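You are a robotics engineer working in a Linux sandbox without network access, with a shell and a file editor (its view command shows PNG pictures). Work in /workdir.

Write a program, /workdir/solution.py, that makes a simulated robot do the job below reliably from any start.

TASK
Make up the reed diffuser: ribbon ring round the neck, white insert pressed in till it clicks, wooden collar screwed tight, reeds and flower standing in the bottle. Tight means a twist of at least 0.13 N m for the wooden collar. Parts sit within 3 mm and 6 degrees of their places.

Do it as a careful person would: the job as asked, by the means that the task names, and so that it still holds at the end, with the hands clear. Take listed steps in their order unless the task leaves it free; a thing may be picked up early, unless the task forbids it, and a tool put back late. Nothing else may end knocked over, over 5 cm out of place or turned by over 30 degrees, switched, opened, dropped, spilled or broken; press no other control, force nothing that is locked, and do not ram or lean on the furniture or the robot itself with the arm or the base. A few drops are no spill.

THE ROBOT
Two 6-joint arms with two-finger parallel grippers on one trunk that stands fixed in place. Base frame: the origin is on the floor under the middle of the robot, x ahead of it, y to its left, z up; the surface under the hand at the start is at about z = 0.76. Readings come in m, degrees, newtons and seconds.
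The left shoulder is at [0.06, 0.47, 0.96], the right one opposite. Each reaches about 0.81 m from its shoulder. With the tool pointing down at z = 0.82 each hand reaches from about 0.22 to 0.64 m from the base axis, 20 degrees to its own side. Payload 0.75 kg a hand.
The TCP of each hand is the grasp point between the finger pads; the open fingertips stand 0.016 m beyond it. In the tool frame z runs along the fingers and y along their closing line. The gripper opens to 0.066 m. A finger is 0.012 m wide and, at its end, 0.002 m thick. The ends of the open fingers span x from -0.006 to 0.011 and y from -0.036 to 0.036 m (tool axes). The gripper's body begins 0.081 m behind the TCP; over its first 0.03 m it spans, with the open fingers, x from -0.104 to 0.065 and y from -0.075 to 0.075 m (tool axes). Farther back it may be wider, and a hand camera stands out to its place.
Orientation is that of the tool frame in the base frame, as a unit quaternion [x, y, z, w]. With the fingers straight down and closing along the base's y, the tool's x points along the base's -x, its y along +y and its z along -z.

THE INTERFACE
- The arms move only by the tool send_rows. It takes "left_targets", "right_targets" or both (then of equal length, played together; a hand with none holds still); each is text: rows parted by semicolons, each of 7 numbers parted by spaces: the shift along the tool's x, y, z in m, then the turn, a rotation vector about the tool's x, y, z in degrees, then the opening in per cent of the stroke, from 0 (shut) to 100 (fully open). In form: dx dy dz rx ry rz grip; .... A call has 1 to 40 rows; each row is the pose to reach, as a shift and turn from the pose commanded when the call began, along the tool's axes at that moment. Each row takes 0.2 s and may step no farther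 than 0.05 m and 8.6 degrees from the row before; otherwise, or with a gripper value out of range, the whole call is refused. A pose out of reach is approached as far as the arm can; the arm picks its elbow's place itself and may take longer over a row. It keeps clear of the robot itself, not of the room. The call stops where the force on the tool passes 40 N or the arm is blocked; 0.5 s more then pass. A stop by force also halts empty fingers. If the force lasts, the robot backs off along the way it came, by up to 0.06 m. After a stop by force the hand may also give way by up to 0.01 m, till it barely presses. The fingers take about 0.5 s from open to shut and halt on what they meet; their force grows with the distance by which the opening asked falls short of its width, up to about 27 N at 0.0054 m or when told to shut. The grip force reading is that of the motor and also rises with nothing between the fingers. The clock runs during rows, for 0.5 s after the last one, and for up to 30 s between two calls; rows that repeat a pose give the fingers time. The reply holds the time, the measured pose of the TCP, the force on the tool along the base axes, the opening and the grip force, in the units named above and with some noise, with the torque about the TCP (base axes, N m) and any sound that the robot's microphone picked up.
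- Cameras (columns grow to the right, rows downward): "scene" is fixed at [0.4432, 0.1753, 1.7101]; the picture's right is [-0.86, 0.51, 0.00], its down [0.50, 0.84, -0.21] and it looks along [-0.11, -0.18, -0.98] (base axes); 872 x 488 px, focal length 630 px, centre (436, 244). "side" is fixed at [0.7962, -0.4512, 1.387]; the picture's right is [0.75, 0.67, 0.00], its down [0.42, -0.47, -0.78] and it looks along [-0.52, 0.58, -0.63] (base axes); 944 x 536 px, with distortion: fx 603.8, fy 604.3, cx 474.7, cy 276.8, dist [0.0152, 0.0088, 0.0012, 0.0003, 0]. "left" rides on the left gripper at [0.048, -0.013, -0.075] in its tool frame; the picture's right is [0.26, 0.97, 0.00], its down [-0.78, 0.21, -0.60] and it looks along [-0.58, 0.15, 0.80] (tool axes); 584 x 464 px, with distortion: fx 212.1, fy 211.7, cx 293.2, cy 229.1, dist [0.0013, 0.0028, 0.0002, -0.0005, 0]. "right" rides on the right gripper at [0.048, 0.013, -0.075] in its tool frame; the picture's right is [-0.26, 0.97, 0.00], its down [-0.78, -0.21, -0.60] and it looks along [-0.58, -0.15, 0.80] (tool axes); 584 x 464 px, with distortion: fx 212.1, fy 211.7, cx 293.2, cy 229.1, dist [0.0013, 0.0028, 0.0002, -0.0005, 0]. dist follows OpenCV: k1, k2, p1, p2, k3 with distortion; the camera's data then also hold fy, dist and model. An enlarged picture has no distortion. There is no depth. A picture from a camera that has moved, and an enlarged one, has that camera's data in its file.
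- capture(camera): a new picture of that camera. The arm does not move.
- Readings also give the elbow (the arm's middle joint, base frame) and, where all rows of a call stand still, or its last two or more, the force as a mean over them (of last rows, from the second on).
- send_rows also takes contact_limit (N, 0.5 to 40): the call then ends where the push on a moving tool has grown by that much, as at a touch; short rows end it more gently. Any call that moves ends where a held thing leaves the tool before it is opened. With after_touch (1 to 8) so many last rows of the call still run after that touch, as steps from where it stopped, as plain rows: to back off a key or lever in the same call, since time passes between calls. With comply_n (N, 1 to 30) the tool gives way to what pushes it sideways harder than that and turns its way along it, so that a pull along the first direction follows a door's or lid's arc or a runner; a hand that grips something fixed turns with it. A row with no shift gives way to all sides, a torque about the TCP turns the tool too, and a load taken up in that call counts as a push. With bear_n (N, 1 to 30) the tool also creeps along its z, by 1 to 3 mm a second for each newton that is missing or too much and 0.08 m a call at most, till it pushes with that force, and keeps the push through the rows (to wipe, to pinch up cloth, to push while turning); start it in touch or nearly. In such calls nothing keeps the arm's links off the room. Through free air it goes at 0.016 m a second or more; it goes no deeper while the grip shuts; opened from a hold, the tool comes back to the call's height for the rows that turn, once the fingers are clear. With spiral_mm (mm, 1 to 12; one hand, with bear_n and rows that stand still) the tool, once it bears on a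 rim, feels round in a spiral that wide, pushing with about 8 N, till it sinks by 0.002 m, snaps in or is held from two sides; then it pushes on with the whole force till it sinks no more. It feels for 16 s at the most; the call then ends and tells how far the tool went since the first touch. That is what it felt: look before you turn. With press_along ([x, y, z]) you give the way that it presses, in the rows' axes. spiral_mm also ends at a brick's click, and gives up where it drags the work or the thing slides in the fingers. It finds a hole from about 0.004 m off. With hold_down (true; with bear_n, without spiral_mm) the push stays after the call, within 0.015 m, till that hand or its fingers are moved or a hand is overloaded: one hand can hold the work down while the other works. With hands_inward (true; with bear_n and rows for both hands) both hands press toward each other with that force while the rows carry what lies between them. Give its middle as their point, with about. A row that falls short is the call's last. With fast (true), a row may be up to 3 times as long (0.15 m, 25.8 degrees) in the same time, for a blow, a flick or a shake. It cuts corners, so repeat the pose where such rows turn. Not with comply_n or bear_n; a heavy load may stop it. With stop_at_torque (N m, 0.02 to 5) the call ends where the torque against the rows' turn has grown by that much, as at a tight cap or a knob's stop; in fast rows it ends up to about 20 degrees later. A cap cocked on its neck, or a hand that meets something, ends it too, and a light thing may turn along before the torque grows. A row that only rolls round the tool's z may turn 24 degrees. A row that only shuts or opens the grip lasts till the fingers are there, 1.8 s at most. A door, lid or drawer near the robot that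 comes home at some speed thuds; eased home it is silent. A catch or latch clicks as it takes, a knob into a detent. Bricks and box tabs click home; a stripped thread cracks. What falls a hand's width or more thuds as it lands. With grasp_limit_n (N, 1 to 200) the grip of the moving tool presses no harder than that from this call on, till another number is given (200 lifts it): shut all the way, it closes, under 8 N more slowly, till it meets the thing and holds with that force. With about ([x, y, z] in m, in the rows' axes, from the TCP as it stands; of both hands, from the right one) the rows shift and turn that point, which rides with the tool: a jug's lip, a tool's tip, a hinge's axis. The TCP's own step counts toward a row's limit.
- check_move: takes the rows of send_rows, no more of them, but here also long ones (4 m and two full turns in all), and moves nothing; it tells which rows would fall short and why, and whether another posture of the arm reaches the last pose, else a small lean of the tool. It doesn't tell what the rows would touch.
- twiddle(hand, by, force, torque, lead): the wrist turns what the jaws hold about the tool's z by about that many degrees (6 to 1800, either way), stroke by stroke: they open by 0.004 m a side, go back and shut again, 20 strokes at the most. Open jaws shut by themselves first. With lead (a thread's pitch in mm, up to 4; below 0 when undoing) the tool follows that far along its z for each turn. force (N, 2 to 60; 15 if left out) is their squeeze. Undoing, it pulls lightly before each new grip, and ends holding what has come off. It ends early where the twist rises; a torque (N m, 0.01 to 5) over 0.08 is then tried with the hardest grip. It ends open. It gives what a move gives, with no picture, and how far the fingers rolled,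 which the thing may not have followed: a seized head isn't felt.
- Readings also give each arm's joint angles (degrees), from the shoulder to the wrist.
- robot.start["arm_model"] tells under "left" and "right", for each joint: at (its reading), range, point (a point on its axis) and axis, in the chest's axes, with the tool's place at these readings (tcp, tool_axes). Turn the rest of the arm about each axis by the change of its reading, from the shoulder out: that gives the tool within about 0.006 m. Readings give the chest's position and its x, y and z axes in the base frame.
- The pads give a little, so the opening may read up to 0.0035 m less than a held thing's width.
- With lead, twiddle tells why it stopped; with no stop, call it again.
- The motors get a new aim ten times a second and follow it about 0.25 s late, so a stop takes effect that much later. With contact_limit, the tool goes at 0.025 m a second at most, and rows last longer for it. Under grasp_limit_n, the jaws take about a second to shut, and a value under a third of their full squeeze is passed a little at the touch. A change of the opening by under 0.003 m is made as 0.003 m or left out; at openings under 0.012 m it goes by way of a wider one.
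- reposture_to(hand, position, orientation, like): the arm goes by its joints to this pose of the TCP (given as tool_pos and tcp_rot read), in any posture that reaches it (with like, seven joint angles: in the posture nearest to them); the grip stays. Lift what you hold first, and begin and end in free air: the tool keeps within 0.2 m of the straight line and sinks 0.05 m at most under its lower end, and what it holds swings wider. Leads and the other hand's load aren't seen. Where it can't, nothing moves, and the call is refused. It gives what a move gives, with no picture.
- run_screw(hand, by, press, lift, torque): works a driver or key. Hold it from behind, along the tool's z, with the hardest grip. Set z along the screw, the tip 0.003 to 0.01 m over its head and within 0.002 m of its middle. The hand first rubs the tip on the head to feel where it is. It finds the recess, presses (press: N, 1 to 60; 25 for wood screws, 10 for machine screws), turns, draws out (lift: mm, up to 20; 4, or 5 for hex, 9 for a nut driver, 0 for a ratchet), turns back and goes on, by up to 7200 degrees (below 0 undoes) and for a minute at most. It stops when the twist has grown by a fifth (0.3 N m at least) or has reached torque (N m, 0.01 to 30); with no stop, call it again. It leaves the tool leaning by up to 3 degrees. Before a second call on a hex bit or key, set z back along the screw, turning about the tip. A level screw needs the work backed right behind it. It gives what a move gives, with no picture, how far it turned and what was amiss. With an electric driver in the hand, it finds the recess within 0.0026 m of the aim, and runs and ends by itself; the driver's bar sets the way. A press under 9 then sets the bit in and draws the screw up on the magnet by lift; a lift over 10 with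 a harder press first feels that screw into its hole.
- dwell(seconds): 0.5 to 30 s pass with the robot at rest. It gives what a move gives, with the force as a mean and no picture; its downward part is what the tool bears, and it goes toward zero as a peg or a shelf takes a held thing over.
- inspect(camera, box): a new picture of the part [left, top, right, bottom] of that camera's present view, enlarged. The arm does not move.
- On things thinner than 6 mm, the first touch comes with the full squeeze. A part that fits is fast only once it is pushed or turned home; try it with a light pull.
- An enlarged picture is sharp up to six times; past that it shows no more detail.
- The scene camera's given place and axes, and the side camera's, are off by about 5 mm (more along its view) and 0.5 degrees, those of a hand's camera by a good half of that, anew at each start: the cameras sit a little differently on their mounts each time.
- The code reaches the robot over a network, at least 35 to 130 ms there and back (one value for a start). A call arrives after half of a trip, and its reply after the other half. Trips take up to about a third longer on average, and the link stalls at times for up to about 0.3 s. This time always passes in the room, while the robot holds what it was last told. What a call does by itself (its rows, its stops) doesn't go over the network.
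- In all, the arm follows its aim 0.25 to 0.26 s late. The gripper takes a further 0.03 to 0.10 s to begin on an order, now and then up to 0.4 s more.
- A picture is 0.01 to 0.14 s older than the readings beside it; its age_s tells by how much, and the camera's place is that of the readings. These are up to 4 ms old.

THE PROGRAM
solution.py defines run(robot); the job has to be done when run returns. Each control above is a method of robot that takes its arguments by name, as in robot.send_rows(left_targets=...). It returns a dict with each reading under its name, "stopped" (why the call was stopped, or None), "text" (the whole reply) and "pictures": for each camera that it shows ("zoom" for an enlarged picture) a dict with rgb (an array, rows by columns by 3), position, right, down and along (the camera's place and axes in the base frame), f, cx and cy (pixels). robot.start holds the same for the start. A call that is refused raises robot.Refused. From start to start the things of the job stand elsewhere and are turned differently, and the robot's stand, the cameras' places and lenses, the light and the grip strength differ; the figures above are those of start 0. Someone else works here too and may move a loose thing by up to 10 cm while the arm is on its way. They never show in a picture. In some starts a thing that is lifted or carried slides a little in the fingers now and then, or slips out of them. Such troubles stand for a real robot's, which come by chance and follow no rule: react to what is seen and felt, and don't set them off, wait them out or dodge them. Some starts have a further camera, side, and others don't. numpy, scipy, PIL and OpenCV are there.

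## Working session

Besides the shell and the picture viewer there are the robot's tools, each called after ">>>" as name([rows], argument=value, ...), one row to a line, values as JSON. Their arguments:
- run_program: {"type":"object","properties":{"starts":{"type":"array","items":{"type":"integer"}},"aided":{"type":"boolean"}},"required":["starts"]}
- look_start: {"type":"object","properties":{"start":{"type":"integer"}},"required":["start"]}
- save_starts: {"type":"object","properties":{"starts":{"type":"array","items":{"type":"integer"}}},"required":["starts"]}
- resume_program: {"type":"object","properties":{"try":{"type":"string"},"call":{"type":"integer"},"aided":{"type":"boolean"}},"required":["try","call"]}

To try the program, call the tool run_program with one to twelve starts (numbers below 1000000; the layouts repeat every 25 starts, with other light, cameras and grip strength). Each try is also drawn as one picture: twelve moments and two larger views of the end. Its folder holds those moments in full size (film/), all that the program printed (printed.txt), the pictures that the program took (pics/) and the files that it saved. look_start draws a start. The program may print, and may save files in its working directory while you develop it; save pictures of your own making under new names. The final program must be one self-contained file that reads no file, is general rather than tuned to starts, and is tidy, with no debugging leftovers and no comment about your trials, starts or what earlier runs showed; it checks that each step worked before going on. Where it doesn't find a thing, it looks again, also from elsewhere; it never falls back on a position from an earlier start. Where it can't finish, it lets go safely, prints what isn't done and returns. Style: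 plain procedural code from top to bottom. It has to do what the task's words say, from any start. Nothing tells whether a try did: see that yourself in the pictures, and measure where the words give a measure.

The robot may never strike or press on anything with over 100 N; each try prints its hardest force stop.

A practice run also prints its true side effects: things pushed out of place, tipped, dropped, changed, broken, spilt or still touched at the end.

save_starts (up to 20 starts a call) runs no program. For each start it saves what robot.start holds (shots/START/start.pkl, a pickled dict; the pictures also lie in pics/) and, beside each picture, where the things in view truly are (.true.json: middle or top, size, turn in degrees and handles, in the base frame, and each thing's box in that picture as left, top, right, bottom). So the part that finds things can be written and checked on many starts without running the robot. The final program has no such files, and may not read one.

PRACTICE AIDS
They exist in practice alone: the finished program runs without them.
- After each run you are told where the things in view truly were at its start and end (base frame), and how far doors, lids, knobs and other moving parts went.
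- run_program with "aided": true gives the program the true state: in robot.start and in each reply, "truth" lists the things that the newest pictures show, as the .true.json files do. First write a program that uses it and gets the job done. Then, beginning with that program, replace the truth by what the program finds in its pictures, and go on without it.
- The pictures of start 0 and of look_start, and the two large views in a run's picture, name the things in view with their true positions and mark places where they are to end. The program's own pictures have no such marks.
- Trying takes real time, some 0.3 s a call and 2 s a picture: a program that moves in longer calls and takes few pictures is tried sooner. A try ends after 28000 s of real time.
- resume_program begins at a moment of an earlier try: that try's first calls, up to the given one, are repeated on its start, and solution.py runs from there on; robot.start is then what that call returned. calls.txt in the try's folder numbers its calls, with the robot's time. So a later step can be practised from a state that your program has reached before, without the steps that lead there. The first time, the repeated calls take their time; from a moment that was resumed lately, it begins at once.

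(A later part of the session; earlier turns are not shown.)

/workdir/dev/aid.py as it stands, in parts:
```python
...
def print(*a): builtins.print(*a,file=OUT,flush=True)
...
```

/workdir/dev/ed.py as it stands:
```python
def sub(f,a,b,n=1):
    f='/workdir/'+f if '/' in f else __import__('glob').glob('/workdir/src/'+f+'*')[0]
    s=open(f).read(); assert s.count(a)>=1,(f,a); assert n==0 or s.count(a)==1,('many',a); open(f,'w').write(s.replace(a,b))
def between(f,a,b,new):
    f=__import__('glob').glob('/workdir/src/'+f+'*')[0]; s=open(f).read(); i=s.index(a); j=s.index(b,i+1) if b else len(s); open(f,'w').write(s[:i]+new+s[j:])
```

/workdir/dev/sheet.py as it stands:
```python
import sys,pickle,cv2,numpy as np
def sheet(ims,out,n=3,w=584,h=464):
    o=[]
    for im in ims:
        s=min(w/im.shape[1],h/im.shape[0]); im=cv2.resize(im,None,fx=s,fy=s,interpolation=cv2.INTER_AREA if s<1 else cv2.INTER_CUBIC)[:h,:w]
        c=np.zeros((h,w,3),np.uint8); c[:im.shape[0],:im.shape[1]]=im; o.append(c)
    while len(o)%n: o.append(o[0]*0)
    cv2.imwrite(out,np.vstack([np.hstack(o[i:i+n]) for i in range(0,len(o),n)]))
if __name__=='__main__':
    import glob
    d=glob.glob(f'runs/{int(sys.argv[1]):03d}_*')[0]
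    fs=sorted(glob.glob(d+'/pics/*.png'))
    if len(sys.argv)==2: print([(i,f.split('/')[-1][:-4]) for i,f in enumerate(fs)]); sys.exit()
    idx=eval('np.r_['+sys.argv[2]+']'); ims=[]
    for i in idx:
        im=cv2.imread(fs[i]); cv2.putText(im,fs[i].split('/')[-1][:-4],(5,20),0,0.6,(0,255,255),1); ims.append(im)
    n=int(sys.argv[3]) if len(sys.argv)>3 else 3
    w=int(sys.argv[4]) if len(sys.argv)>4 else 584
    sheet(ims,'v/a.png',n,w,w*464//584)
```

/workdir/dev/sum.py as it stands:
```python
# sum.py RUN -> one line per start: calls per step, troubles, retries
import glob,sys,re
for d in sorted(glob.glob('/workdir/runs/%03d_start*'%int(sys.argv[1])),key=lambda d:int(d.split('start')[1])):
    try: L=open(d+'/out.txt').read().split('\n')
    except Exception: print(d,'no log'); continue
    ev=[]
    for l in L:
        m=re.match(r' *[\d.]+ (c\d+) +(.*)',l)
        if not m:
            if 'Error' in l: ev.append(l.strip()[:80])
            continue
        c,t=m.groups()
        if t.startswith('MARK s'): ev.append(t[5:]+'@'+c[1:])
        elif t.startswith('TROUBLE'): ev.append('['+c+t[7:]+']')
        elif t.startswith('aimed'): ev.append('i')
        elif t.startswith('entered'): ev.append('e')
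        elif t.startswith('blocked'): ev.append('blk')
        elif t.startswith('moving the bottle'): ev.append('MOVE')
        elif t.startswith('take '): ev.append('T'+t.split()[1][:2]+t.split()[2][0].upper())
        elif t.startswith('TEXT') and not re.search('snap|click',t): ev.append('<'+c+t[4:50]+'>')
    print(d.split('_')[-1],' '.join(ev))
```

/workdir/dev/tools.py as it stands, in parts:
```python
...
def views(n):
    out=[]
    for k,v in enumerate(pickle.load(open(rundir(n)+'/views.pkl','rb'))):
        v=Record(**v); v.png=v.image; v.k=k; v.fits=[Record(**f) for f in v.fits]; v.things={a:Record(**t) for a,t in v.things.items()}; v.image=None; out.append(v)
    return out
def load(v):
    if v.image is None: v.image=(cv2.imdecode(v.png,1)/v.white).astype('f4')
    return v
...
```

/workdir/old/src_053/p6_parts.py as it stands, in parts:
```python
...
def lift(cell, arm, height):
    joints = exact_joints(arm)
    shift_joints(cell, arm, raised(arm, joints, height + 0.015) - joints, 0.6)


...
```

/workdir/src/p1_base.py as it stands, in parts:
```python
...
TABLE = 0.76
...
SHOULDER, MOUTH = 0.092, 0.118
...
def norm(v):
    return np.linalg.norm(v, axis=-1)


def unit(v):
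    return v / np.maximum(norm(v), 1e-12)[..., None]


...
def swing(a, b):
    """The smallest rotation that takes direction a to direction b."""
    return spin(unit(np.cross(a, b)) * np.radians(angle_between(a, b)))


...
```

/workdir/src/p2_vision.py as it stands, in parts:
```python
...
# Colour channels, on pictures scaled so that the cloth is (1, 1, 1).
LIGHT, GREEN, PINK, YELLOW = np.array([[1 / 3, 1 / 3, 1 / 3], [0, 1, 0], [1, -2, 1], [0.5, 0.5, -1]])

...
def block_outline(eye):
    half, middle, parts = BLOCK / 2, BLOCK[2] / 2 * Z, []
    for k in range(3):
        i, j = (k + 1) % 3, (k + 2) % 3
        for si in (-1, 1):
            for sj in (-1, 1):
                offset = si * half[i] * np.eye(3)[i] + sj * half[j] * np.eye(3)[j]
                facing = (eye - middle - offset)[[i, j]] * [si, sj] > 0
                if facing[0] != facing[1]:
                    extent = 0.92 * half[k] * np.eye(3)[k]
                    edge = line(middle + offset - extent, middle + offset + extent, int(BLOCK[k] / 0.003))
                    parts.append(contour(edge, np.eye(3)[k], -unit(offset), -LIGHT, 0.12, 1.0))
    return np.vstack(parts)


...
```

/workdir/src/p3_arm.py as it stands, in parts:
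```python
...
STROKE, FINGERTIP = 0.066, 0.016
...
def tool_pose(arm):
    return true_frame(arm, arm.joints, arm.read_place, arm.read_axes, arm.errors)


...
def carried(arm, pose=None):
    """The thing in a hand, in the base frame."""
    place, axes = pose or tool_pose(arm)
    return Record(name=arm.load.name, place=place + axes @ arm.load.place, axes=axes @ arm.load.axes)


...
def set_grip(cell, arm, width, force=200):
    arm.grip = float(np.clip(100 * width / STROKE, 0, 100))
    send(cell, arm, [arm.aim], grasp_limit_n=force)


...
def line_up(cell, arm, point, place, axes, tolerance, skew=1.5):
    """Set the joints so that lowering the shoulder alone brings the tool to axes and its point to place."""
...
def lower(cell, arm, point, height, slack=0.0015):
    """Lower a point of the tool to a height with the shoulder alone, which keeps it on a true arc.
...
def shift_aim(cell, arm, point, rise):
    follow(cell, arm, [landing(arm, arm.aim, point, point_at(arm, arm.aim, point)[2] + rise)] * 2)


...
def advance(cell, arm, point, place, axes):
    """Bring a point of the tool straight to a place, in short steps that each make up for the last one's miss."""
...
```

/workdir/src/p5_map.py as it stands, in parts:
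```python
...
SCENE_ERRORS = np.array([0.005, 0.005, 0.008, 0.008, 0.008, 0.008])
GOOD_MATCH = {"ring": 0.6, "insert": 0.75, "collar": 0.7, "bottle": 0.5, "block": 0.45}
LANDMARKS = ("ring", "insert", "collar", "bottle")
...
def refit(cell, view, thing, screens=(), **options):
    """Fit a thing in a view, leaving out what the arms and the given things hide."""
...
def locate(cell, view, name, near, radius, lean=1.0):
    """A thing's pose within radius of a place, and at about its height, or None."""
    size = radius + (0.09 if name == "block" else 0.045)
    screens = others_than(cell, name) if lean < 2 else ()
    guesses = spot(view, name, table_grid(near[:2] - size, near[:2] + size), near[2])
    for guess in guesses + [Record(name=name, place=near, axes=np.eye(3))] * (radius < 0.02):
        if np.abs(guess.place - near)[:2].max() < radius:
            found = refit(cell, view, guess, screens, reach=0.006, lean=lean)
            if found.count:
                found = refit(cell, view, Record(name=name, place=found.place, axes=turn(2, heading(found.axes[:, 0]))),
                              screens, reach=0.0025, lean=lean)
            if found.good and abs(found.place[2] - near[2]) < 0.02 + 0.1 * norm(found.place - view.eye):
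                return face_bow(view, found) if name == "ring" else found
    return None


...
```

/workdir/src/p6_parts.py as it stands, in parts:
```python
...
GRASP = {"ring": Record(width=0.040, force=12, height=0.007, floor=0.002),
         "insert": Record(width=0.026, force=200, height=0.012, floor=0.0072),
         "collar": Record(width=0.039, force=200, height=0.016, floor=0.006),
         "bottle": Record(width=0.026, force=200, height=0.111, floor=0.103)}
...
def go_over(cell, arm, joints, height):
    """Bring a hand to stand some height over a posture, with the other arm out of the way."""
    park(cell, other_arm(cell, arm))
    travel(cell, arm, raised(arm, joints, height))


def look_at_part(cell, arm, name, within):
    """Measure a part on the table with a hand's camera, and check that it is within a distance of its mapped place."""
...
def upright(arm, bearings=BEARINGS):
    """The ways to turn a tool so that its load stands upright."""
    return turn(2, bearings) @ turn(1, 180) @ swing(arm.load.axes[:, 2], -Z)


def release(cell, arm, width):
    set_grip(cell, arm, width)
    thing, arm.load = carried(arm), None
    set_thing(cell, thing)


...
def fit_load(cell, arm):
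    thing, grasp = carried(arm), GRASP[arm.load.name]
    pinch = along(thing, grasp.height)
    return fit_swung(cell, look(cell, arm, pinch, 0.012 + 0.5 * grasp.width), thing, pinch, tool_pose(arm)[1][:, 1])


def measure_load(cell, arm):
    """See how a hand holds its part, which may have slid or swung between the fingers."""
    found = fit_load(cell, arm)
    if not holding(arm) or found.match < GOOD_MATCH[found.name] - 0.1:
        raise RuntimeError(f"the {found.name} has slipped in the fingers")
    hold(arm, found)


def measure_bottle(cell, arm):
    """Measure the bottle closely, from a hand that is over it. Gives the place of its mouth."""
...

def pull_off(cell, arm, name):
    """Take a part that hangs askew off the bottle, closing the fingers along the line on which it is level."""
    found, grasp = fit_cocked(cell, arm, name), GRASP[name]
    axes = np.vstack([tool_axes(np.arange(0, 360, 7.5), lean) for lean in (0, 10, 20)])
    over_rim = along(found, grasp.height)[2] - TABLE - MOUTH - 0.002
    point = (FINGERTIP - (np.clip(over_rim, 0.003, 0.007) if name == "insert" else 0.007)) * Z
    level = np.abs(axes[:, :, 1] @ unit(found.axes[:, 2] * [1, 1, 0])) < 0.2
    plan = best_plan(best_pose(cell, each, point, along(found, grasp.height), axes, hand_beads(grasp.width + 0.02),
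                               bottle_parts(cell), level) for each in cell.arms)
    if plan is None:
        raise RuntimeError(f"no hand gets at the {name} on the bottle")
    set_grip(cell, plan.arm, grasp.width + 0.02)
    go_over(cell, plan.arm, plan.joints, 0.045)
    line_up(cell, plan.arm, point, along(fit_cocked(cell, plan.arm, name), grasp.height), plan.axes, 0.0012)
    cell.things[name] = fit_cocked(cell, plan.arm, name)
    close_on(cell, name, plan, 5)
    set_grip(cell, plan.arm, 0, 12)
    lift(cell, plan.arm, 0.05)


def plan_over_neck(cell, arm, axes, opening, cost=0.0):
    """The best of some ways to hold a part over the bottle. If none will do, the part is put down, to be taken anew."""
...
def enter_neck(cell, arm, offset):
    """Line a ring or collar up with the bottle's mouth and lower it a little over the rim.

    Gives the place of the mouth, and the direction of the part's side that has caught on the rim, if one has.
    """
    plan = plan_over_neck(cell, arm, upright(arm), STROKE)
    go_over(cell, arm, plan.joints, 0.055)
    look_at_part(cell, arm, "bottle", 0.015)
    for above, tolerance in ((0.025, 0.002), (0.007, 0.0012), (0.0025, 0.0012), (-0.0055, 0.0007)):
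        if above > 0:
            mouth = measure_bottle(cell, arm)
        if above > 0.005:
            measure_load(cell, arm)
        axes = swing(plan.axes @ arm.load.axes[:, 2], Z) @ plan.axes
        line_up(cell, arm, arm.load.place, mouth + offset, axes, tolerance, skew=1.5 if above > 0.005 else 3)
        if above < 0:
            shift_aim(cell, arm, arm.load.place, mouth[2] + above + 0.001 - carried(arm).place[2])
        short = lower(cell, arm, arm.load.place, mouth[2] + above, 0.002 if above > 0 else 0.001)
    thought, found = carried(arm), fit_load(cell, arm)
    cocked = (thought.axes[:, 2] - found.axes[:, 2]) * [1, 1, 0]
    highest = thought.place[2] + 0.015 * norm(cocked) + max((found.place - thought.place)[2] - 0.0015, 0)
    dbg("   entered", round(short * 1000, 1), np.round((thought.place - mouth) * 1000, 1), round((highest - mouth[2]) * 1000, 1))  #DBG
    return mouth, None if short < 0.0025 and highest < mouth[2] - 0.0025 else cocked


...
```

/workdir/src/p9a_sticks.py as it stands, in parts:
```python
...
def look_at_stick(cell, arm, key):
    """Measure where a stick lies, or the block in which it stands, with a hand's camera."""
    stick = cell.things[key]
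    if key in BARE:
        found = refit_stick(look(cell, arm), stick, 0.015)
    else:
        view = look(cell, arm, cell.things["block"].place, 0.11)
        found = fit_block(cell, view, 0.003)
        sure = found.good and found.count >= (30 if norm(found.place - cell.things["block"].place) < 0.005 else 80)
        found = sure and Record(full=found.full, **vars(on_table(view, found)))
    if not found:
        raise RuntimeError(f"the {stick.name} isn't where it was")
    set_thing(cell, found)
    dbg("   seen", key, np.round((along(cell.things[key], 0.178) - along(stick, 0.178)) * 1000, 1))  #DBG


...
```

```bash
cd /workdir && python - <<'EOF'
exec(open('/workdir/dev/ed.py').read())
sub('p2_','LIGHT, GREEN, PINK, YELLOW = np.array([[1 / 3, 1 / 3, 1 / 3], [0, 1, 0], [1, -2, 1], [0.5, 0.5, -1]])','LIGHT, GREEN, PINK, YELLOW, BROWN = np.array([[1 / 3, 1 / 3, 1 / 3], [0, 1, 0], [1, -2, 1], [0.5, 0.5, -1], [1, 0, -1]])')
sub('p2_','-unit(offset), -LIGHT, 0.12, 1.0))','-unit(offset), BROWN, 0.04, 0.2))')
sub('p5','"block": 0.45}','"block": 0.65}')
sub('p5','found = refit(cell, view, guess, screens, reach=0.006, lean=lean)','found = refit(cell, view, guess, screens, reach=0.014 if name == "block" else 0.006, lean=lean)')
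sub('p9a','else 80)','else 70)')
EOF
grep -n "LIGHT" src/*.py | cut -c1-150; grep -vE "line_up|travel|calib" runs/072_start33/out.txt | sed -n 14,110p | cut -c1-170
```

```text
src/p2_vision.py:5:LIGHT, GREEN, PINK, YELLOW, BROWN = np.array([[1 / 3, 1 / 3, 1 / 3], [0, 1, 0], [1, -2, 1], [0.5, 0.5, -1], [1, 0, -1]])
src/p2_vision.py:218:        return np.vstack([silhouette(eye, stack, YELLOW, 0.04, 0.2), round_edge(mouth, -1, LIGHT, 0.1, 0.6, True)])
src/p2_vision.py:220:    return np.vstack([round_edge(circle(0.0128, top, 96), 1, LIGHT, 0.03, 0.6), round_edge(mouth, -1, LIGHT, 0.1, 0.8)])
src/p2b_sticks.py:8:STANDS_OUT = {"reed": np.array([X - Z, -0.5 * LIGHT]), "flower": np.array([X - Z, 0.5 * LIGHT])}
  90.3 c50 STEP making room round the bottle
  90.3 c50 place 0.56
  90.3 c50 MARK s2
  90.3 c50 STEP the ring
  90.3 c50 take ring left [ 48.  30. 105.   1.  47. -43.] 0 1.98
  99.6 c53    seen ring [-0.4 -0.4] 0.89
 106.1 c59    seen ring [-0.   0.1] 0.92
 111.4 c64    at grasp [ 0.8942  0.2981 -0.0821] -0.3
 113.8 c65    opening 0.0382
 115.5 c67    swung ring 0.92 [-0.4 -0.6 -1.6] [-4.7  5.6]
 118.4 c69    seen bottle [ 2.2 -2.5] 0.7
 118.4 c70    bottle 0.63
 118.4 c70    CMP bottle [ 5.6  1.2 -0.3] 0.3 0
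 118.4 c71    swung ring 0.92 [-0.2  0.   0.4] [-1.8  4.3]
 126.8 c78    bottle 0.77
 126.8 c78    CMP bottle [ 6.   0.9 -0.2] 0.6 0
 126.8 c79    swung ring 0.88 [0. 0. 0.] [-1.   2.4]
 133.5 c86    bottle 0.84
 133.5 c86    CMP bottle [ 5.7  1.1 -0.2] 0.6 0
 144.4 c97    swung ring 0.77 [ 0.3 -0.8  3. ] [-9.4  0.3]
 144.4 c97    entered -1.5 [-1.3  0.  -7. ] -2.7
 151.3 c103    seen bottle [ 5.1 -4.5] 0.51
 151.3 c104    on neck ring 0.23 [-0.8  2.3 -1.3] [0.  0.1]
 151.3 c104    TRUE ring [0.2822 0.0222 0.8705] yaw -157.0 tilt 36
 151.3 c104 TROUBLE the ring doesn't sit right on the bottle
 151.3 c105    TRUE ring [0.2822 0.0222 0.8705] yaw -157.0 tilt 36
 151.3 c105    TRUE insert [ 0.429  -0.13    0.7595] yaw 127.0 tilt 0
 151.3 c105    TRUE collar [0.425 0.057 0.76 ] yaw -139.0 tilt 0
 151.3 c105    TRUE bottle [0.285 0.022 0.76 ] yaw -59.0 tilt 0
 151.3 c105    TRUE flower [0.298, -0.178, 0.772] yaw -135.0 tilt 85
 151.3 c105    TRUE reeds [([0.297, -0.051, 0.859], 1), ([0.298, -0.127, 0.859], 1), ([0.349, -0.051, 0.859], 1)]
 151.3 c105 MARK t1
 157.5 c110    survey bottle [0.2888 0.0239 0.76  ] 
 157.5 c110    survey ring None None
 157.5 c111    survey insert [ 0.4351 -0.129   0.76  ] 
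 157.5 c112    survey collar [0.4309 0.0578 0.76  ] 
 157.5 c113    survey block [ 0.3276 -0.0869  0.76  ] [1, 2, 3]
 157.5 c114    survey flower [ 0.3845 -0.2608  0.7623] 
 168.9 c116    survey ring None None
 175.6 c118    survey ring None None
 181.3 c120    survey ring None None
 192.4 c123    survey ring None None
 198.4 c125    survey ring None None
 201.9 c127    survey ring None None
 210.6 c131    seen bottle [ 4.1 -3.6] 0.59
 210.6 c132    on neck ring 0.23 [-0.5  0.4 -0.7] [0.  0.1]
 210.6 c132    TRUE ring [0.2822 0.0222 0.8705] yaw -157.0 tilt 36
 210.6 c133    cocked 0.85 [-3.1  2.2 -7.6] [-33.2   6.9]
 215.9 c136    cocked 0.31 [ 2.6  0.9 -9.6] [-2.2 -2.3]
 215.9 c136 TROUBLE the ring isn't to be seen
 215.9 c137    TRUE ring [0.2822 0.0222 0.8705] yaw -157.0 tilt 36
 215.9 c137    TRUE insert [ 0.429  -0.13    0.7595] yaw 127.0 tilt 0
 215.9 c137    TRUE collar [0.425 0.057 0.76 ] yaw -139.0 tilt 0
 215.9 c137    TRUE bottle [0.285 0.022 0.76 ] yaw -59.0 tilt 0
 215.9 c137    TRUE flower [0.298, -0.178, 0.772] yaw -135.0 tilt 85
 215.9 c137    TRUE reeds [([0.297, -0.051, 0.859], 1), ([0.298, -0.127, 0.859], 1), ([0.349, -0.051, 0.859], 1)]
 215.9 c137 MARK t2
 224.9 c143    survey bottle [0.2888 0.0239 0.76  ] 
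 224.9 c143    survey ring None None
 224.9 c144    survey insert [ 0.4351 -0.129   0.76  ] 
 224.9 c145    survey collar [0.4309 0.0578 0.76  ] 
 224.9 c146    survey block [ 0.3276 -0.0862  0.76  ] [1, 2, 3]
 224.9 c147    survey flower [ 0.3838 -0.2601  0.7623] 
 236.3 c149    survey ring None None
 244.0 c151    survey ring None None
 248.3 c153    survey ring None None
 261.0 c156    survey ring None None
 269.7 c158    survey ring None None
 273.6 c160    survey ring None None
 283.0 c164    seen bottle [0.3 0. ] 0.55
 283.0 c165    on neck ring 0.15 [-1.8  1.2  0.6] [-0.  -0.1]
 283.0 c165    TRUE ring [0.2822 0.0222 0.8705] yaw -157.0 tilt 36
 283.0 c166    cocked 0.86 [ 0.9 -1.6 -7.3] [-32.9   6.9]
 288.0 c169    cocked 0.72 [ 0.5 -1.3 -6.9] [-28.6   8. ]
 290.7 c171    cocked 0.79 [ 1.4 -1.  -7.2] [-34.1   6.6]
 295.8 c175    at grasp [-0.0457 -0.3548  0.325 ] 0.0
 298.2 c176    opening 0.0354
 301.2 c179    swung ring 0.29 [-2.4  1.4  5.2] [-35.9  13.8]
 301.2 c179 TROUBLE the ring has slipped in the fingers
 301.2 c180    TRUE ring [0.2815 0.017  0.9215] yaw -170.0 tilt 55
 301.2 c180    TRUE insert [ 0.429  -0.13    0.7595] yaw 127.0 tilt 0
 301.2 c180    TRUE collar [0.425 0.057 0.76 ] yaw -139.0 tilt 0
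 301.2 c180    TRUE bottle [0.287 0.006 0.809] yaw -61.0 tilt 6
 301.2 c180    TRUE flower [0.298, -0.178, 0.772] yaw -135.0 tilt 85
 301.2 c180    TRUE reeds [([0.297, -0.051, 0.859], 1), ([0.298, -0.127, 0.859], 1), ([0.349, -0.051, 0.859], 1)]
 301.2 c180 MARK t3
 307.9 c184    survey bottle None None
 307.9 c185    survey insert [ 0.4351 -0.129   0.76  ] 
 307.9 c186    survey collar [0.4309 0.0579 0.76  ] 
 307.9 c187    survey block [ 0.329  -0.0878  0.76  ] [1, 2, 3]
 307.9 c188    survey flower [ 0.3845 -0.2608  0.7623] 
 318.5 c193    survey bottle None None
 324.5 c198    survey bottle [0.6898 0.0403 0.76  ] 
 330.9 c200    swung ring 0.23 [-1.1 -0.2  4.2] [-36.1  -0. ]
 330.9 c200 TROUBLE the ring has slipped in the fingers
 330.9 c201    TRUE ring [0.3272 0.4953 1.1015] yaw -156.0 tilt 48
 330.9 c201    TRUE insert [ 0.429  -0.13    0.7595] yaw 127.0 tilt 0
```

```bash
cd /workdir && for d in runs/06[3-9]_* runs/072_*; do [ -f $d/out.txt ] && grep -B3 " entered" $d/out.txt | grep -E "swung|entered" | awk -v d=${d#runs/} '{$1="";printf "%s%s", (NR%2==1? d:""), $0; if(NR%2==0) print ""}'; done | sed -E 's/ +/ /g; s/c[0-9]+ entered/ent/' | sort -k4,4 | cut -c1-130; grep -n "bottle" src/p1_base.py
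```

```text
063_start12 c221 swung collar 0.99 [-1.5 0.7 -0.7] [ 0.6 -0.8] ent 0.1 [-0.9 1.5 -5.4] -5.3
063_start3 c269 swung collar 0.95 [ 0. -0.1 -1.5] [0.4 0.5] ent 0.6 [-0.6 -0.7 -4.9] -4.9
063_start5 c415 swung collar 0.95 [ 0.8 -0. 0.2] [ 0.5 -0.7] ent -5.3 [ -2.3 1.7 -10.8] -10.6
063_start6 c249 swung collar 0.87 [-0.1 -0. 0.2] [ 1.1 -1. ] ent -0.3 [-1.8 1.6 -5.8] -5.7
067_start13 c282 swung collar 0.98 [0.1 0.5 0.5] [ 0.6 -0.6] ent 0.7 [-0.8 -0.1 -4.8] -4.7
067_start14 c587 swung collar 0.96 [ 0.4 0.7 -0.3] [0.2 0.4] ent -0.8 [-0.6 -1.1 -6.3] -6.2
067_start15 c275 swung collar 0.99 [ 0.1 -0.2 0.3] [ 1.2 -0.3] ent -0.3 [-0.8 0.2 -5.8] -5.8
067_start16 c351 swung collar 0.92 [-0.7 0.2 0.2] [ 0.9 -0.4] ent -0.6 [-0.8 0.7 -6.1] -6.0
067_start8 c218 swung collar 0.96 [ 0. -0.5 -0.4] [ 0.7 -0.9] ent 0.7 [-0.3 0.6 -4.8] -4.6
067_start9 c291 swung collar 0.93 [-1.1 1.1 0.5] [ 3.9 -3. ] ent 0.8 [-0.3 -0.1 -4.7] -3.6
072_start19 c428 swung collar 0.99 [-0. -0.5 0.1] [ 0.4 -0.6] ent 0.5 [-0.9 0.6 -5. ] -5.0
072_start25 c236 swung collar 0.94 [0.7 0. 0.1] [ 0.3 -0.6] ent 0.9 [ 0.1 0.2 -4.6] -4.4
072_start26 c219 swung collar 0.98 [-0.6 0.4 -0. ] [ 1.7 -2.3] ent 0.2 [-0.8 0.7 -5.3] -4.6
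072_start29 c394 swung collar 0.94 [-2.1 -0.8 0.8] [10.2 1.5] ent 0.3 [-1.7 2. -5.2] -2.6
072_start32 c291 swung collar 0.97 [-0.1 -0.2 0.2] [0.5 1.2] ent -2.7 [-1.3 -0.9 -8.2] -8.1
072_start38 c306 swung collar 0.97 [-0.7 -0.4 0.6] [ 2.8 -5.1] ent 0.6 [-1.1 1.5 -4.9] -3.6
072_start39 c305 swung collar 0.89 [-0.6 -0.4 -0.1] [0.6 1. ] ent -3.1 [-0.6 -1.7 -8.6] -8.5
072_start41 c348 swung collar 0.94 [-0.2 -0.1 0.5] [-0.6 0.8] ent 0.4 [-0.7 0.3 -5.1] -4.7
072_start43 c330 swung collar 0.95 [-0.1 -0.2 0.1] [1.4 0.7] ent -1.8 [-1.7 -1.8 -7.3] -7.1
063_start11 c143 swung ring 0.76 [ 0.4 -0.6 -0.2] [-1.6 2.1] ent 0.6 [-1.4 0.9 -4.9] -4.2
063_start12 c85 swung ring 0.84 [ 0.4 1.2 -0. ] [ 0.2 -0. ] ent -0.1 [-1.1 -2.4 -5.6] -5.5
063_start3 c79 swung ring 0.66 [ 0.3 0.3 -0.7] [-1. -2.3] ent 0.0 [-0.3 -0.7 -5.5] -4.8
063_start5 c155 swung ring 0.79 [1. 1.5 1.8] [-12.8 -17.3] ent -0.9 [-1. -1.9 -6.4] -0.2
063_start5 c222 swung ring 0.8 [-0.3 -0.2 -0.3] [-1.1 -1.3] ent -0.1 [ 0.2 -0.1 -5.6] -5.1
063_start5 c92 swung ring 0.73 [0.6 1. 1.7] [ -9.8 -13.4] ent -1.0 [-0.9 -1.1 -6.5] -1.7
063_start6 c90 swung ring 0.68 [-0. 0.2 -0. ] [-1.2 0.4] ent -0.8 [-1.3 0.4 -6.3] -5.8
067_start13 c152 swung ring 0.75 [0.5 0.8 0.1] [3.8 0.4] ent -0.6 [-1.9 -2.1 -6.1] -5.2
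067_start13 c86 swung ring 0.75 [0.9 0.3 0.5] [-7.3 -8.1] ent 0.9 [-1.1 -0.4 -4.6] -1.7
067_start14 c119 swung ring 0.7 [-0.7 0.1 0.1] [ 1.3 -0.2] ent -0.0 [-0.1 0.1 -5.5] -5.3
067_start15 c124 swung ring 0.76 [ 0.5 0.1 -0.2] [0.1 0.3] ent 0.7 [-1.1 0.9 -4.8] -4.7
067_start16 c121 swung ring 0.68 [-0.7 0.1 -0. ] [-2.3 0.2] ent 1.0 [ 0.2 0.5 -4.5] -3.9
067_start8 c88 swung ring 0.78 [ 0.3 -0.4 -0.5] [ 0.9 -0.3] ent 0.2 [-0.9 0.3 -5.3] -5.1
067_start9 c149 swung ring 0.78 [ 0.7 0. -0.1] [ 0.2 -0.2] ent -1.8 [-0.7 0.1 -7.3] -7.1
072_start19 c191 swung ring 0.67 [-0.3 0.3 -0.3] [ 7.5 -0.4] ent -0.7 [ 0.3 -0.2 -6.2] -4.5
072_start25 c109 swung ring 0.56 [0.5 0.2 0.1] [ 1.3 -2.8] ent -1.3 [-0.9 0.9 -6.8] -6.2
072_start26 c89 swung ring 0.61 [-0.3 -0.4 -1.4] [-0.6 0.6] ent -1.5 [-0.8 -0.4 -7. ] -6.6
072_start29 c89 swung ring 0.64 [-0.2 0.1 0.1] [ 2.9 -7.4] ent 0.8 [ 0.1 0.1 -4.7] -2.7
072_start32 c109 swung ring 0.72 [-0.2 0.1 0.1] [0.1 0. ] ent -0.2 [ 0.6 -0.4 -5.7] -5.7
072_start33 c97 swung ring 0.77 [ 0.3 -0.8 3. ] [-9.4 0.3] ent -1.5 [-1.3 0. -7. ] -2.7
072_start38 c159 swung ring 0.65 [-0.6 -0.5 0.2] [-4.1 3.2] ent 0.7 [-0. 0.1 -4.8] -3.4
072_start38 c92 swung ring 0.69 [1.2 1.3 0.3] [ -9.7 -11.2] ent 0.9 [-0.8 -0.7 -4.6] -0.6
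072_start39 c123 swung ring 0.82 [ 0.6 -0.5 0. ] [0.2 0. ] ent 0.3 [-0.8 -0.6 -5.2] -5.1
072_start41 c124 swung ring 0.84 [ 1.2 -1.8 0.8] [-20.9 16.9] ent -1.6 [-1.6 1.9 -7.1] -0.1
072_start41 c153 swung ring 0.82 [-0.4 0. -0.1] [ 2.1 -0.8] ent 0.7 [ 1.3 -0.2 -4.8] -4.5
072_start43 c155 swung ring 0.56 [ 0. 0.2 -0.6] [2.2 1. ] ent -1.0 [-1.3 -0.9 -6.5] -6.0
25:    "bottle": [(0.0236, 0.001, 0.045), (0.024, 0.045, 0.089), (0.0215, 0.089, SHOULDER), (0.0128, SHOULDER, MOUTH)],
```

```bash
cd /workdir && cat > v/t5.py <<'EOF'
exec(open('/workdir/dev/tools.py').read())
dbg=dbg_fit=lambda *a:None
R=[]
for d in sorted(glob.glob('/workdir/runs/072_start*')+glob.glob('/workdir/runs/067_start*')):
    n=d.split('/')[-1]; k=0
    for v in views(n):
        if v.cam!='scene' and v.call>52 and any(f.name=='bottle' for f in v.fits) and 'bottle' in v.things and v.opening<0.045 and v.tool[0][2]<0.92:
            k+=1
            if k>6: break
            load(v); cell=Record(things={a:t for a,t in v.things.items()},arms=[])
            place=v.things['bottle'].place
            out=[]
            for up in (0,-0.012,-0.02):
                # a bottle that has risen looks like one mapped that much lower
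                f=locate(cell,v,'bottle',place+up*Z,0.015)
                out.append(np.nan if f is None else (f.place[2]-TABLE)*1000)
                if up==0: m=f.match if f else 0
            R.append(out); 
            if not abs(out[0])<5: print(n,v.call,round(v.opening,3),round(v.tool[0][2],3),np.round(out,1),round(m,2))
R=np.array(R); print(len(R),np.isnan(R).mean(0),np.nanpercentile(R,[0,5,50,95,100],axis=0).round(1))
EOF
python v/t5.py
```

```text
067_start13 204 0.024 0.9 [6.3 nan nan] 0.54
067_start14 170 0.024 0.903 [nan nan nan] 0
067_start14 274 0.025 0.902 [nan nan nan] 0
067_start14 427 0.024 0.897 [nan nan nan] 0
067_start15 187 0.025 0.902 [ nan -5.2  nan] 0
067_start8 144 0.024 0.901 [nan nan nan] 0
067_start9 208 0.024 0.902 [nan  0.  0.] 0
072_start19 270 0.024 0.905 [13.   0.  -5.3] 0.69
072_start19 300 0.024 0.903 [nan nan nan] 0
072_start19 350 0.024 0.901 [nan nan nan] 0
072_start25 157 0.025 0.902 [nan nan nan] 0
072_start26 81 0.039 0.902 [-6.5 -6.8 -6.8] 0.64
072_start26 140 0.024 0.899 [nan nan nan] 0
072_start29 76 0.039 0.919 [5.4 5.4 2.5] 0.59
072_start29 280 0.024 0.898 [nan nan nan] 0
072_start32 166 0.024 0.9 [nan nan nan] 0
072_start38 219 0.024 0.9 [nan nan nan] 0
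072_start39 206 0.025 0.898 [nan nan nan] 0
072_start41 147 0.039 0.901 [  nan   nan -67.5] 0
072_start41 257 0.025 0.901 [  5.7 -20.5   nan] 0.62
072_start43 224 0.025 0.899 [nan nan nan] 0
59 [0.2712 0.2712 0.2881] [[ -6.5 -20.5 -67.5]
 [ -2.7  -6.7  -7.6]
 [ -0.2  -0.4  -0.6]
 [  5.6   2.1   2.1]
 [ 13.    5.4   3.3]]
```

```bash
cd /workdir && cat > v/t6.py <<'EOF'
exec(open('/workdir/dev/tools.py').read())
dbg=dbg_fit=lambda *a:None
def both(v,place,up):
    cell=Record(things={a:t for a,t in v.things.items()},arms=[])
    out=[]
    for s in (0*Z,up):
        f=Record(name='bottle',place=place+s,axes=np.eye(3))
        for reach in (0.008,0.003): f=refit(cell,v,f,reach=reach,slack=(0.01,0.01,0.004),lean=5.0)
        out.append((round(f.match,2),f.count,np.round((f.place-place)*1000).tolist()))
    return out
V=views('072_start33')
for v in V:
    if v.call in (179,200):
        load(v); print(v.call,v.tool[0],both(v,v.things['bottle'].place,0.05*Z))
for n in ('072_start33','072_start41','072_start38','072_start19','072_start25','072_start43'):
    k=0
    for v in views(n):
        if v.cam!='scene' and v.call>52 and any(f.name=='bottle' for f in v.fits) and 'bottle' in v.things and v.opening<0.045 and v.tool[0][2]>0.92 and k<3:
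            k+=1; load(v); print(n,v.call,round(v.opening,3),both(v,v.things['bottle'].place,0.05*Z))
EOF
python v/t6.py
```

```text
179 [0.2844 0.0199 0.933 ] [(np.float64(0.21), 22, [-0.0, -5.0, 2.0]), (np.float64(0.23), 25, [-5.0, 0.0, 51.0])]
200 [0.3308 0.4962 1.1142] [(0.0, 0, [0.0, 0.0, 0.0]), (0.0, 0, [0.0, 0.0, 50.0])]
072_start33 69 0.038 [(np.float64(0.61), 92, [1.0, -1.0, -0.0]), (np.float64(0.53), 85, [-4.0, 2.0, 52.0])]
072_start33 70 0.038 [(np.float64(0.57), 79, [-2.0, 2.0, 1.0]), (np.float64(0.54), 87, [-6.0, 5.0, 51.0])]
072_start33 78 0.038 [(np.float64(0.61), 93, [1.0, -1.0, -3.0]), (np.float64(0.51), 66, [-3.0, 4.0, 52.0])]
072_start41 99 0.039 [(np.float64(0.78), 118, [0.0, -0.0, -0.0]), (np.float64(0.41), 63, [-4.0, 5.0, 46.0])]
072_start41 100 0.039 [(np.float64(0.77), 118, [0.0, -1.0, -1.0]), (np.float64(0.39), 54, [-4.0, 4.0, 48.0])]
072_start41 107 0.039 [(np.float64(0.82), 142, [0.0, -1.0, -0.0]), (np.float64(0.45), 58, [-6.0, 4.0, 51.0])]
072_start38 70 0.038 [(np.float64(0.71), 134, [1.0, 0.0, 1.0]), (np.float64(0.31), 48, [-4.0, -4.0, 42.0])]
072_start38 71 0.038 [(np.float64(0.83), 136, [-1.0, -1.0, -0.0]), (np.float64(0.39), 58, [-1.0, -1.0, 46.0])]
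072_start38 76 0.038 [(np.float64(0.73), 112, [0.0, -0.0, -0.0]), (np.float64(0.31), 41, [-4.0, -3.0, 46.0])]
072_start19 163 0.039 [(np.float64(0.85), 135, [-1.0, -1.0, 0.0]), (np.float64(0.5), 89, [-6.0, -1.0, 42.0])]
072_start19 164 0.039 [(np.float64(0.75), 120, [1.0, 0.0, -0.0]), (np.float64(0.56), 87, [-3.0, -0.0, 43.0])]
072_start19 247 0.024 [(np.float64(0.73), 130, [2.0, 1.0, -1.0]), (np.float64(0.43), 65, [-2.0, 1.0, 47.0])]
072_start25 88 0.039 [(np.float64(0.84), 129, [1.0, -0.0, -2.0]), (np.float64(0.4), 66, [-4.0, 3.0, 44.0])]
072_start25 89 0.039 [(np.float64(0.78), 120, [1.0, -1.0, -2.0]), (np.float64(0.42), 61, [-4.0, 2.0, 47.0])]
072_start25 95 0.039 [(np.float64(0.71), 117, [1.0, -1.0, -1.0]), (np.float64(0.43), 53, [-5.0, 4.0, 52.0])]
072_start43 129 0.038 [(np.float64(0.75), 119, [1.0, 0.0, -0.0]), (np.float64(0.32), 65, [-4.0, -2.0, 39.0])]
072_start43 130 0.038 [(np.float64(0.73), 113, [1.0, 0.0, -0.0]), (np.float64(0.42), 67, [-5.0, -2.0, 45.0])]
072_start43 135 0.038 [(np.float64(0.75), 127, [1.0, 0.0, 1.0]), (np.float64(0.44), 58, [-6.0, -2.0, 51.0])]
```

```bash
cd /workdir && python - <<'EOF'
exec(open('/workdir/dev/ed.py').read())
sub('p6','''def pull_off(cell, arm, name):''','''def draw_off(cell, arm, axis):
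    """Lift a part that is askew off the bottle, at first along its own axis, lest its low side hook the neck.

    Unless the bottle is then seen on the table, it has come along and is put back.
    """
    place, axes = tool_pose(arm)
    advance(cell, arm, 0 * Z, place + 0.012 * axis, axes)
    lift(cell, arm, 0.04)
    try:
        look_at_part(cell, arm, "bottle", 0.02)
    except RuntimeError:
        lower(cell, arm, 0 * Z, place[2])
        set_grip(cell, arm, arm.opening + 0.02)
        arm.load = None
        raise


def pull_off(cell, arm, name):''')
sub('p6','''    set_grip(cell, plan.arm, 0, 12)
    lift(cell, plan.arm, 0.05)
''','''    set_grip(cell, plan.arm, 0, 12)
    draw_off(cell, plan.arm, found.axes[:, 2] if name == "ring" else Z)
''')
between('p6','''    Gives the place of the mouth, and the direction''',None,'''    Gives the place of the mouth.
    """
    plan = plan_over_neck(cell, arm, upright(arm), STROKE)
    go_over(cell, arm, plan.joints, 0.055)
    look_at_part(cell, arm, "bottle", 0.015)
    for above, tolerance in ((0.025, 0.002), (0.007, 0.0012), (0.0025, 0.0012), (-0.0055, 0.0007)):
        if above > 0:
            mouth = measure_bottle(cell, arm)
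        if above > 0.005:
            measure_load(cell, arm)
        axes = swing(plan.axes @ arm.load.axes[:, 2], Z) @ plan.axes
        line_up(cell, arm, arm.load.place, mouth + offset, axes, tolerance, skew=1.5 if above > 0.005 else 3)
        if above < 0:
            shift_aim(cell, arm, arm.load.place, mouth[2] + above + 0.001 - carried(arm).place[2])
        lower(cell, arm, arm.load.place, mouth[2] + above, 0.002 if above > 0 else 0.001)
    return mouth


def caught_on_rim(cell, arm, mouth):
    """The axis of a part that has entered the neck, if one side has stayed on the rim; else None. In doubt it goes deeper."""
    for doubt in (0.0025, 0.0048):
        thought, found = carried(arm), fit_load(cell, arm)
        swung = norm((thought.axes[:, 2] - found.axes[:, 2])[:2])
        depth = mouth[2] - thought.place[2] - 0.015 * swung - max((found.place - thought.place)[2] - 0.001, 0)
        dbg("   entered", np.round((thought.place - mouth) * 1000, 1), round(depth * 1000, 1))  #DBG
        if depth > 0.0048:
            return None
        if depth < doubt:
            return found.axes[:, 2]
        lower(cell, arm, arm.load.place, min(mouth[2] - 0.009, thought.place[2] - 0.003), 0.001)


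def slip_over_neck(cell, arm, height):
    """Lower the ring or the collar over the bottle's neck to a height, and let go."""
    # A lowered hand creeps toward its shoulder, so it aims a little beyond the neck.
    name, offset = arm.load.name, 0.0005 * unit((cell.things["bottle"].place - arm.shoulder) * [1, 1, 0])
    for _ in range(4):
        mouth = enter_neck(cell, arm, offset)
        axis = caught_on_rim(cell, arm, mouth)
        if axis is None:
            break
        offset = offset - 0.001 * axis * [1, 1, 0] / max(norm(axis[:2]), 0.1)
        draw_off(cell, arm, axis)
        measure_load(cell, arm)
    if axis is not None or lower(cell, arm, arm.load.place, mouth[2] - MOUTH + height) > 0.005:
        raise RuntimeError(f"the {name} doesn't go over the neck")
    release(cell, arm, GRASP[name].width + 0.02)
    lift(cell, arm, 0.06)
''')
EOF
tail -62 src/p6_parts.py | head -12; cat src/p7*.py
```

```text
def plan_over_neck(cell, arm, axes, opening, cost=0.0):
    """The best of some ways to hold a part over the bottle. If none will do, the part is put down, to be taken anew."""
    name, mouth = arm.load.name, along(cell.things["bottle"], MOUTH)
    plan = best_pose(cell, arm, arm.load.place, mouth, axes, hand_beads(opening), bottle_parts(cell), angle_between(axes[..., 2], -Z) < 33, cost)
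    if plan.score < 0:
        put_aside(cell, arm)
        raise RuntimeError(f"the hand can't hold the {name} over the bottle")
    return plan


def enter_neck(cell, arm, offset):


# ---------------------------------------------------------------- the insert

# The plug has 0.2 mm of play in the bore, less than the arm can aim. Tilted, its low edge goes in first and finds the wall.
TILT, PLUG = 16.0, 0.01003


def low_edge(arm, axes):
    """The point of the tool at the lowest edge of the tilted plug, and the level direction in which that edge lies."""
    up = axes @ arm.load.axes[:, 2]
    return arm.load.place + PLUG * unit(up * up[2] - Z) @ axes, unit(up * [1, 1, 0])


def plan_tilt(cell, arm):
    """How to hold the insert over the bottle, tilted along the fingers' closing line."""
    bearings, cost = waist_bearings(arm, cell.things["bottle"].place)
    level = upright(arm, bearings)
    tilts = spin(np.radians(TILT) * np.vstack([sign * unit(np.cross(Z, level[..., 1])) for sign in (1, -1)]))
    plan = plan_over_neck(cell, arm, tilts @ np.vstack([level, level]), 0.04, np.tile(cost, 2))
    plan.up = plan.axes @ arm.load.axes[:, 2]
    return plan


def aim_at_bore(cell, arm, plan):
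    """Bring the plug's low edge just over the bore. Gives the place of the bottle's mouth."""
    look_at_part(cell, arm, "bottle", 0.015)
    for above, tolerance in ((0.026, 0.002), (0.006, 0.0012), (0.002, 0.0008)):
        if above > 0.002:
            mouth = measure_bottle(cell, arm)
            measure_load(cell, arm)
        axes = swing(plan.axes @ arm.load.axes[:, 2], plan.up) @ plan.axes
        edge, low = low_edge(arm, axes)
        line_up(cell, arm, edge, mouth + 0.0058 * low, axes, tolerance, skew=1.5 if above > 0.002 else 3)
        lower(cell, arm, edge, mouth[2] + above, 0.002)
    return mouth


def tipped(bottle, shift):
    """The bottle, tipped over the edge of its foot so that its mouth has moved by shift."""
    rotation, pivot = spin(np.cross(Z, shift) / MOUTH), bottle.place + STACK["bottle"][0][0] * unit(shift)
    return Record(name="bottle", place=pivot + rotation @ (bottle.place - pivot), axes=rotation @ bottle.axes)


def follows(cell, arm, mouth, shift):
    """Whether the bottle's mouth has come along by a shift, rather than stayed."""
    bottle = Record(name="bottle", place=mouth - MOUTH * Z, axes=np.eye(3))
    view = look(cell, arm, mouth - [0.05 * Z, 0 * Z], 0.035)
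    fits = [refit(cell, view, guess, others_than(cell, "bottle"), reach=0.0015, slack=(0.001,) * 3, lean=1.0, edges_of=rim_outline)
            for guess in (bottle, tipped(bottle, shift))]
    moved = (along(max(fits, key=lambda found: found.count), MOUTH) - mouth) @ unit(shift)
    dbg("   follows", np.round([f.match for f in fits], 2), round(moved * 1000, 1), round(norm(shift) * 1000, 1))  #DBG
    return moved > max(norm(shift) - 0.0025, 0.002)


def hook_into_bore(cell, arm, mouth):
    """Dip the plug's low edge into the bore and draw it sideways. Gives whether that draws the bottle along."""
    edge, low = low_edge(arm, tool_pose(arm)[1])
    dbg_where(cell, arm, "aimed", edge, low, mouth)  #DBG
    for _ in range(3):
        sink(cell, arm, edge, mouth[2] - 0.0026)
        if point_now(arm, edge)[2] < mouth[2] - 0.0017:
            break
    dbg_where(cell, arm, "dip", edge, low, mouth)  #DBG
    if point_now(arm, edge)[2] > mouth[2] - 0.001:
        return False
    swivel(cell, arm, edge, mouth + 0.0165 * low)
    dbg_where(cell, arm, "swept", edge, low, mouth)  #DBG
    return follows(cell, arm, mouth, ((point_now(arm, edge) - mouth) @ low - PLUG) * low)


def right_in_bore(cell, arm, mouth):
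    """Turn the hooked insert upright, which sinks it, and let the bottle back onto its foot. Gives whether it is well in."""
    edge, low = low_edge(arm, tool_pose(arm)[1])
    sink(cell, arm, edge, mouth[2] - 0.002)
    for out in (0.0165,) * 6 + (0.012,):
        wrist_turn(cell, arm, edge, np.radians(2) * np.cross(low, Z), 0.5 * (mouth + out * low - point_now(arm, edge)))
    dbg_where(cell, arm, "turned", edge, low, mouth)  #DBG
    sink(cell, arm, edge, mouth[2] - 0.006)
    swivel(cell, arm, edge, mouth + 0.0105 * low, 0.003)
    dbg_where(cell, arm, "back", edge, low, mouth)  #DBG
    found = fit_load(cell, arm)
    return point_now(arm, edge)[2] < mouth[2] - 0.0042 and not (found.match > 0.8 and angle_between(found.axes[:, 2], Z) > 12)


def set_into_bore(cell, arm):
    """Work the insert into the bottle's bore, and let go."""
    for _ in range(6):
        plan = plan_tilt(cell, arm)
        go_over(cell, arm, plan.joints, 0.055)
        mouth = aim_at_bore(cell, arm, plan)
        if hook_into_bore(cell, arm, mouth) and right_in_bore(cell, arm, mouth):
            break
        lift(cell, arm, 0.045)
        measure_load(cell, arm)
    else:
        raise RuntimeError("the insert doesn't find the bore")
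    release(cell, arm, arm.opening + 0.006)
    lift(cell, arm, 0.03)
    set_grip(cell, arm, 0.05)


def press_insert(cell):
    """Press the insert home with both fingertips on its rim, harder and harder, until it clicks."""
    tip, top = FINGERTIP * Z, along(cell.things["insert"], STACK["insert"][-1][2])
    plan = best_plan(best_pose(cell, arm, tip, top, tool_axes(BEARINGS, 0), hand_beads(0.017), bottle_parts(cell)) for arm in cell.arms)
    if plan is None:
        raise RuntimeError("no hand can press on the insert")
    arm = plan.arm
    set_grip(cell, arm, 0.05)
    go_over(cell, arm, plan.joints, 0.045)
    for above, tolerance in ((0.025, 0.002), (0.004, 0.001)):
        found = measure_on_neck(cell, arm, "insert")
        if not found.good:
            raise RuntimeError("the insert doesn't show in the bottle")
        top = along(found, STACK["insert"][-1][2])
        line_up(cell, arm, tip, top, plan.axes, tolerance)
        lower(cell, arm, tip, top[2] + above, 0.003)
    set_grip(cell, arm, 0.017)
    home, start = top[2] - max(found.rise, 0), arm.aim
    goal = landing(arm, exact_joints(arm), tip, home - 0.005)
    for _ in range(30):
        reply = send(cell, arm, list(line(arm.aim, arm.aim + 0.7 * (goal - exact_joints(arm)), 3)[1:]))
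        if cell.clicked or reply["stopped"] or abs(arm.force[2]) > 34 or point_now(arm, tip)[2] < home - 0.0045:
            break
    dbg("   pressed", cell.clicked, arm.force, np.round((point_now(arm, tip) - top) * 1000, 1), np.round(arm.aim - start, 1))  #DBG
    send(cell, arm, list(line(arm.aim, start + RAISE, 9)[1:]))
    lift(cell, arm, 0.04)
    if not cell.clicked:
        raise RuntimeError("the insert hasn't clicked")
```

```bash
cd /workdir && python dev/sum.py 72 | cut -c1-700; grep -vE "line_up|travel|calib" runs/072_start43/out.txt | grep -A14 -m1 "take flower" | cut -c1-170
```

```text
start19 s1@50 MOVE TboL <c66 left stopped in row 1 (left hand): the held t> [c66 the left hand was stopped in row 1 (left hand): the held thing left the tool; the commanded pose is now the measured one] MOVE TboL s2@119 TriR TriL e s3@198 TinL TinL i i i s4@368 s5@391 s6@391 TcoL e s7@434 s8@591 T1R T2R T3R s9@833 TflR [c836 the flower isn't where it was] TflR s10@924
start25 s1@50 s2@50 TriR TriL e s3@117 TinL i s4@175 s5@196 s6@196 TcoL e s7@241 s8@398 T1R T2R T3R s9@652 TflR [c662 the hand doesn't get down to the flower] TflR s10@745
start26 s1@50 s2@50 TriR e s3@96 TinR i s4@158 s5@181 s6@181 TcoL e s7@225 s8@377 T3L T1R T2R s9@612 TflL [c615 the flower isn't where it was] TflL s10@700
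start29 s1@51 s2@51 TriL e s3@95 TinL i i i i i s4@298 s5@322 s6@322 TcoR TcoL e s7@400 s8@556 T1R [c559 the reed isn't where it was] T1R [c572 the reed isn't where it was] T1R [c585 the reed isn't where it was] T3R [c598 the reed isn't where it was] T1R [c611 the reed isn't where it was] T1R [c624 the reed isn't where it was] T1R [c637 the reed isn't where it was] T3R [c650 the reed isn't where it was] T3R [c663 the reed isn't where it was] T1R T3R [c760 the reed isn't where it was]
start32 s1@50 s2@50 TriL TriR e s3@117 TinR i s4@184 [c188 the bottle isn't where it was] s5@223 s6@223 TcoL TcoR e [c295 the bottle isn't where it was] s7@327 s8@482 T2L blk T3L T1L s9@738 TflR s10@815
start33 s1@50 s2@50 TriL e [c104 the ring doesn't sit right on the bottle] [c136 the ring isn't to be seen] [c179 the ring has slipped in the fingers] [c200 the ring has slipped in the fingers] [c217 the bottle isn't to be seen] [c236 the bottle isn't to be seen] [c256 the bottle isn't to be seen] [c279 the bottle isn't to be seen] [c299 the bottle isn't to be seen] [c322 the bottle isn't to be seen] <c326 left heard: crash, thud | stopped in row 10 (>
start38 s1@50 s2@50 TriR e [c106 the hand can't hold the ring over the bottle] TriL e s3@165 TinR i s4@237 s5@263 s6@263 TcoL e s7@312 s8@463 T1R T2R T3L s9@707 TflR s10@784
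start39 s1@50 MOVE TboL s2@80 TriL e s3@130 TinL i i s4@223 [c228 the bottle isn't where it was] s5@265 s6@265 TcoR e s7@309 s8@465 T1R T2R T3R s9@707 TflR s10@777
start41 s1@50 MOVE TboL s2@83 TriL e e s3@160 [c162 no hand can bring the insert to the bottle] TinR TinL i s4@275 s5@299 s6@300 TcoL e s7@353 s8@491 T3L [c515 the bottle isn't where it was] [c530 the reed has slipped in the fingers] T2R T1L [c663 the reed has slipped in the fingers] TreL s9@812 TflL blk blk s10@958
start43 s1@50 MOVE TboR s2@83 TriL TriR e s3@162 TinR [c180 the bottle isn't where it was] i s4@246 s5@268 s6@268 TcoL TcoR e s7@337 s8@484 T2L blk T3L T1L s9@736 TflL [c745 the hand doesn't get down to the flower] TflL [c763 the hand doesn't get down to the flower] TflL [c781 the hand doesn't get down to the flower] TflL [c799 the hand doesn't get down to the flower] TflL s10@886
 874.8 c736 take flower left [ 30.  56.  53.  -8.  71. -71.] 6 1.82 0.178
 881.1 c739    seen flower [ 0.1 -0.   0. ]
 886.8 c744    borne 1.01 -0.93 14.4
 888.0 c745 TROUBLE the hand doesn't get down to the flower
 888.0 c746    TRUE ring [ 0.4794 -0.0775  0.8515] yaw 148.0 tilt 0
 888.0 c746    TRUE insert [ 0.479  -0.077   0.8675] yaw 116.0 tilt 0
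 888.0 c746    TRUE collar [ 0.479 -0.077  0.863] yaw -88.0 tilt 0
 888.0 c746    TRUE bottle [ 0.479 -0.077  0.76 ] yaw -102.0 tilt 0
 888.0 c746    TRUE flower [0.547, 0.147, 0.771] yaw 167.0 tilt 86
 888.0 c746    TRUE reeds [([0.477, -0.081, 0.866], 9), ([0.478, -0.075, 0.866], 9), ([0.482, -0.078, 0.866], 11)]
 888.0 c746 MARK t2
 896.1 c752    survey bottle [ 0.4801 -0.0777  0.76  ] 
 896.1 c753    survey block [0.3733 0.0147 0.76  ] []
 896.1 c754    survey flower [0.5241 0.0326 0.7619] 
 896.1 c754 take flower left [ 31.  51.  65. -12.  58. -67.] 11 1.8 0.178
```

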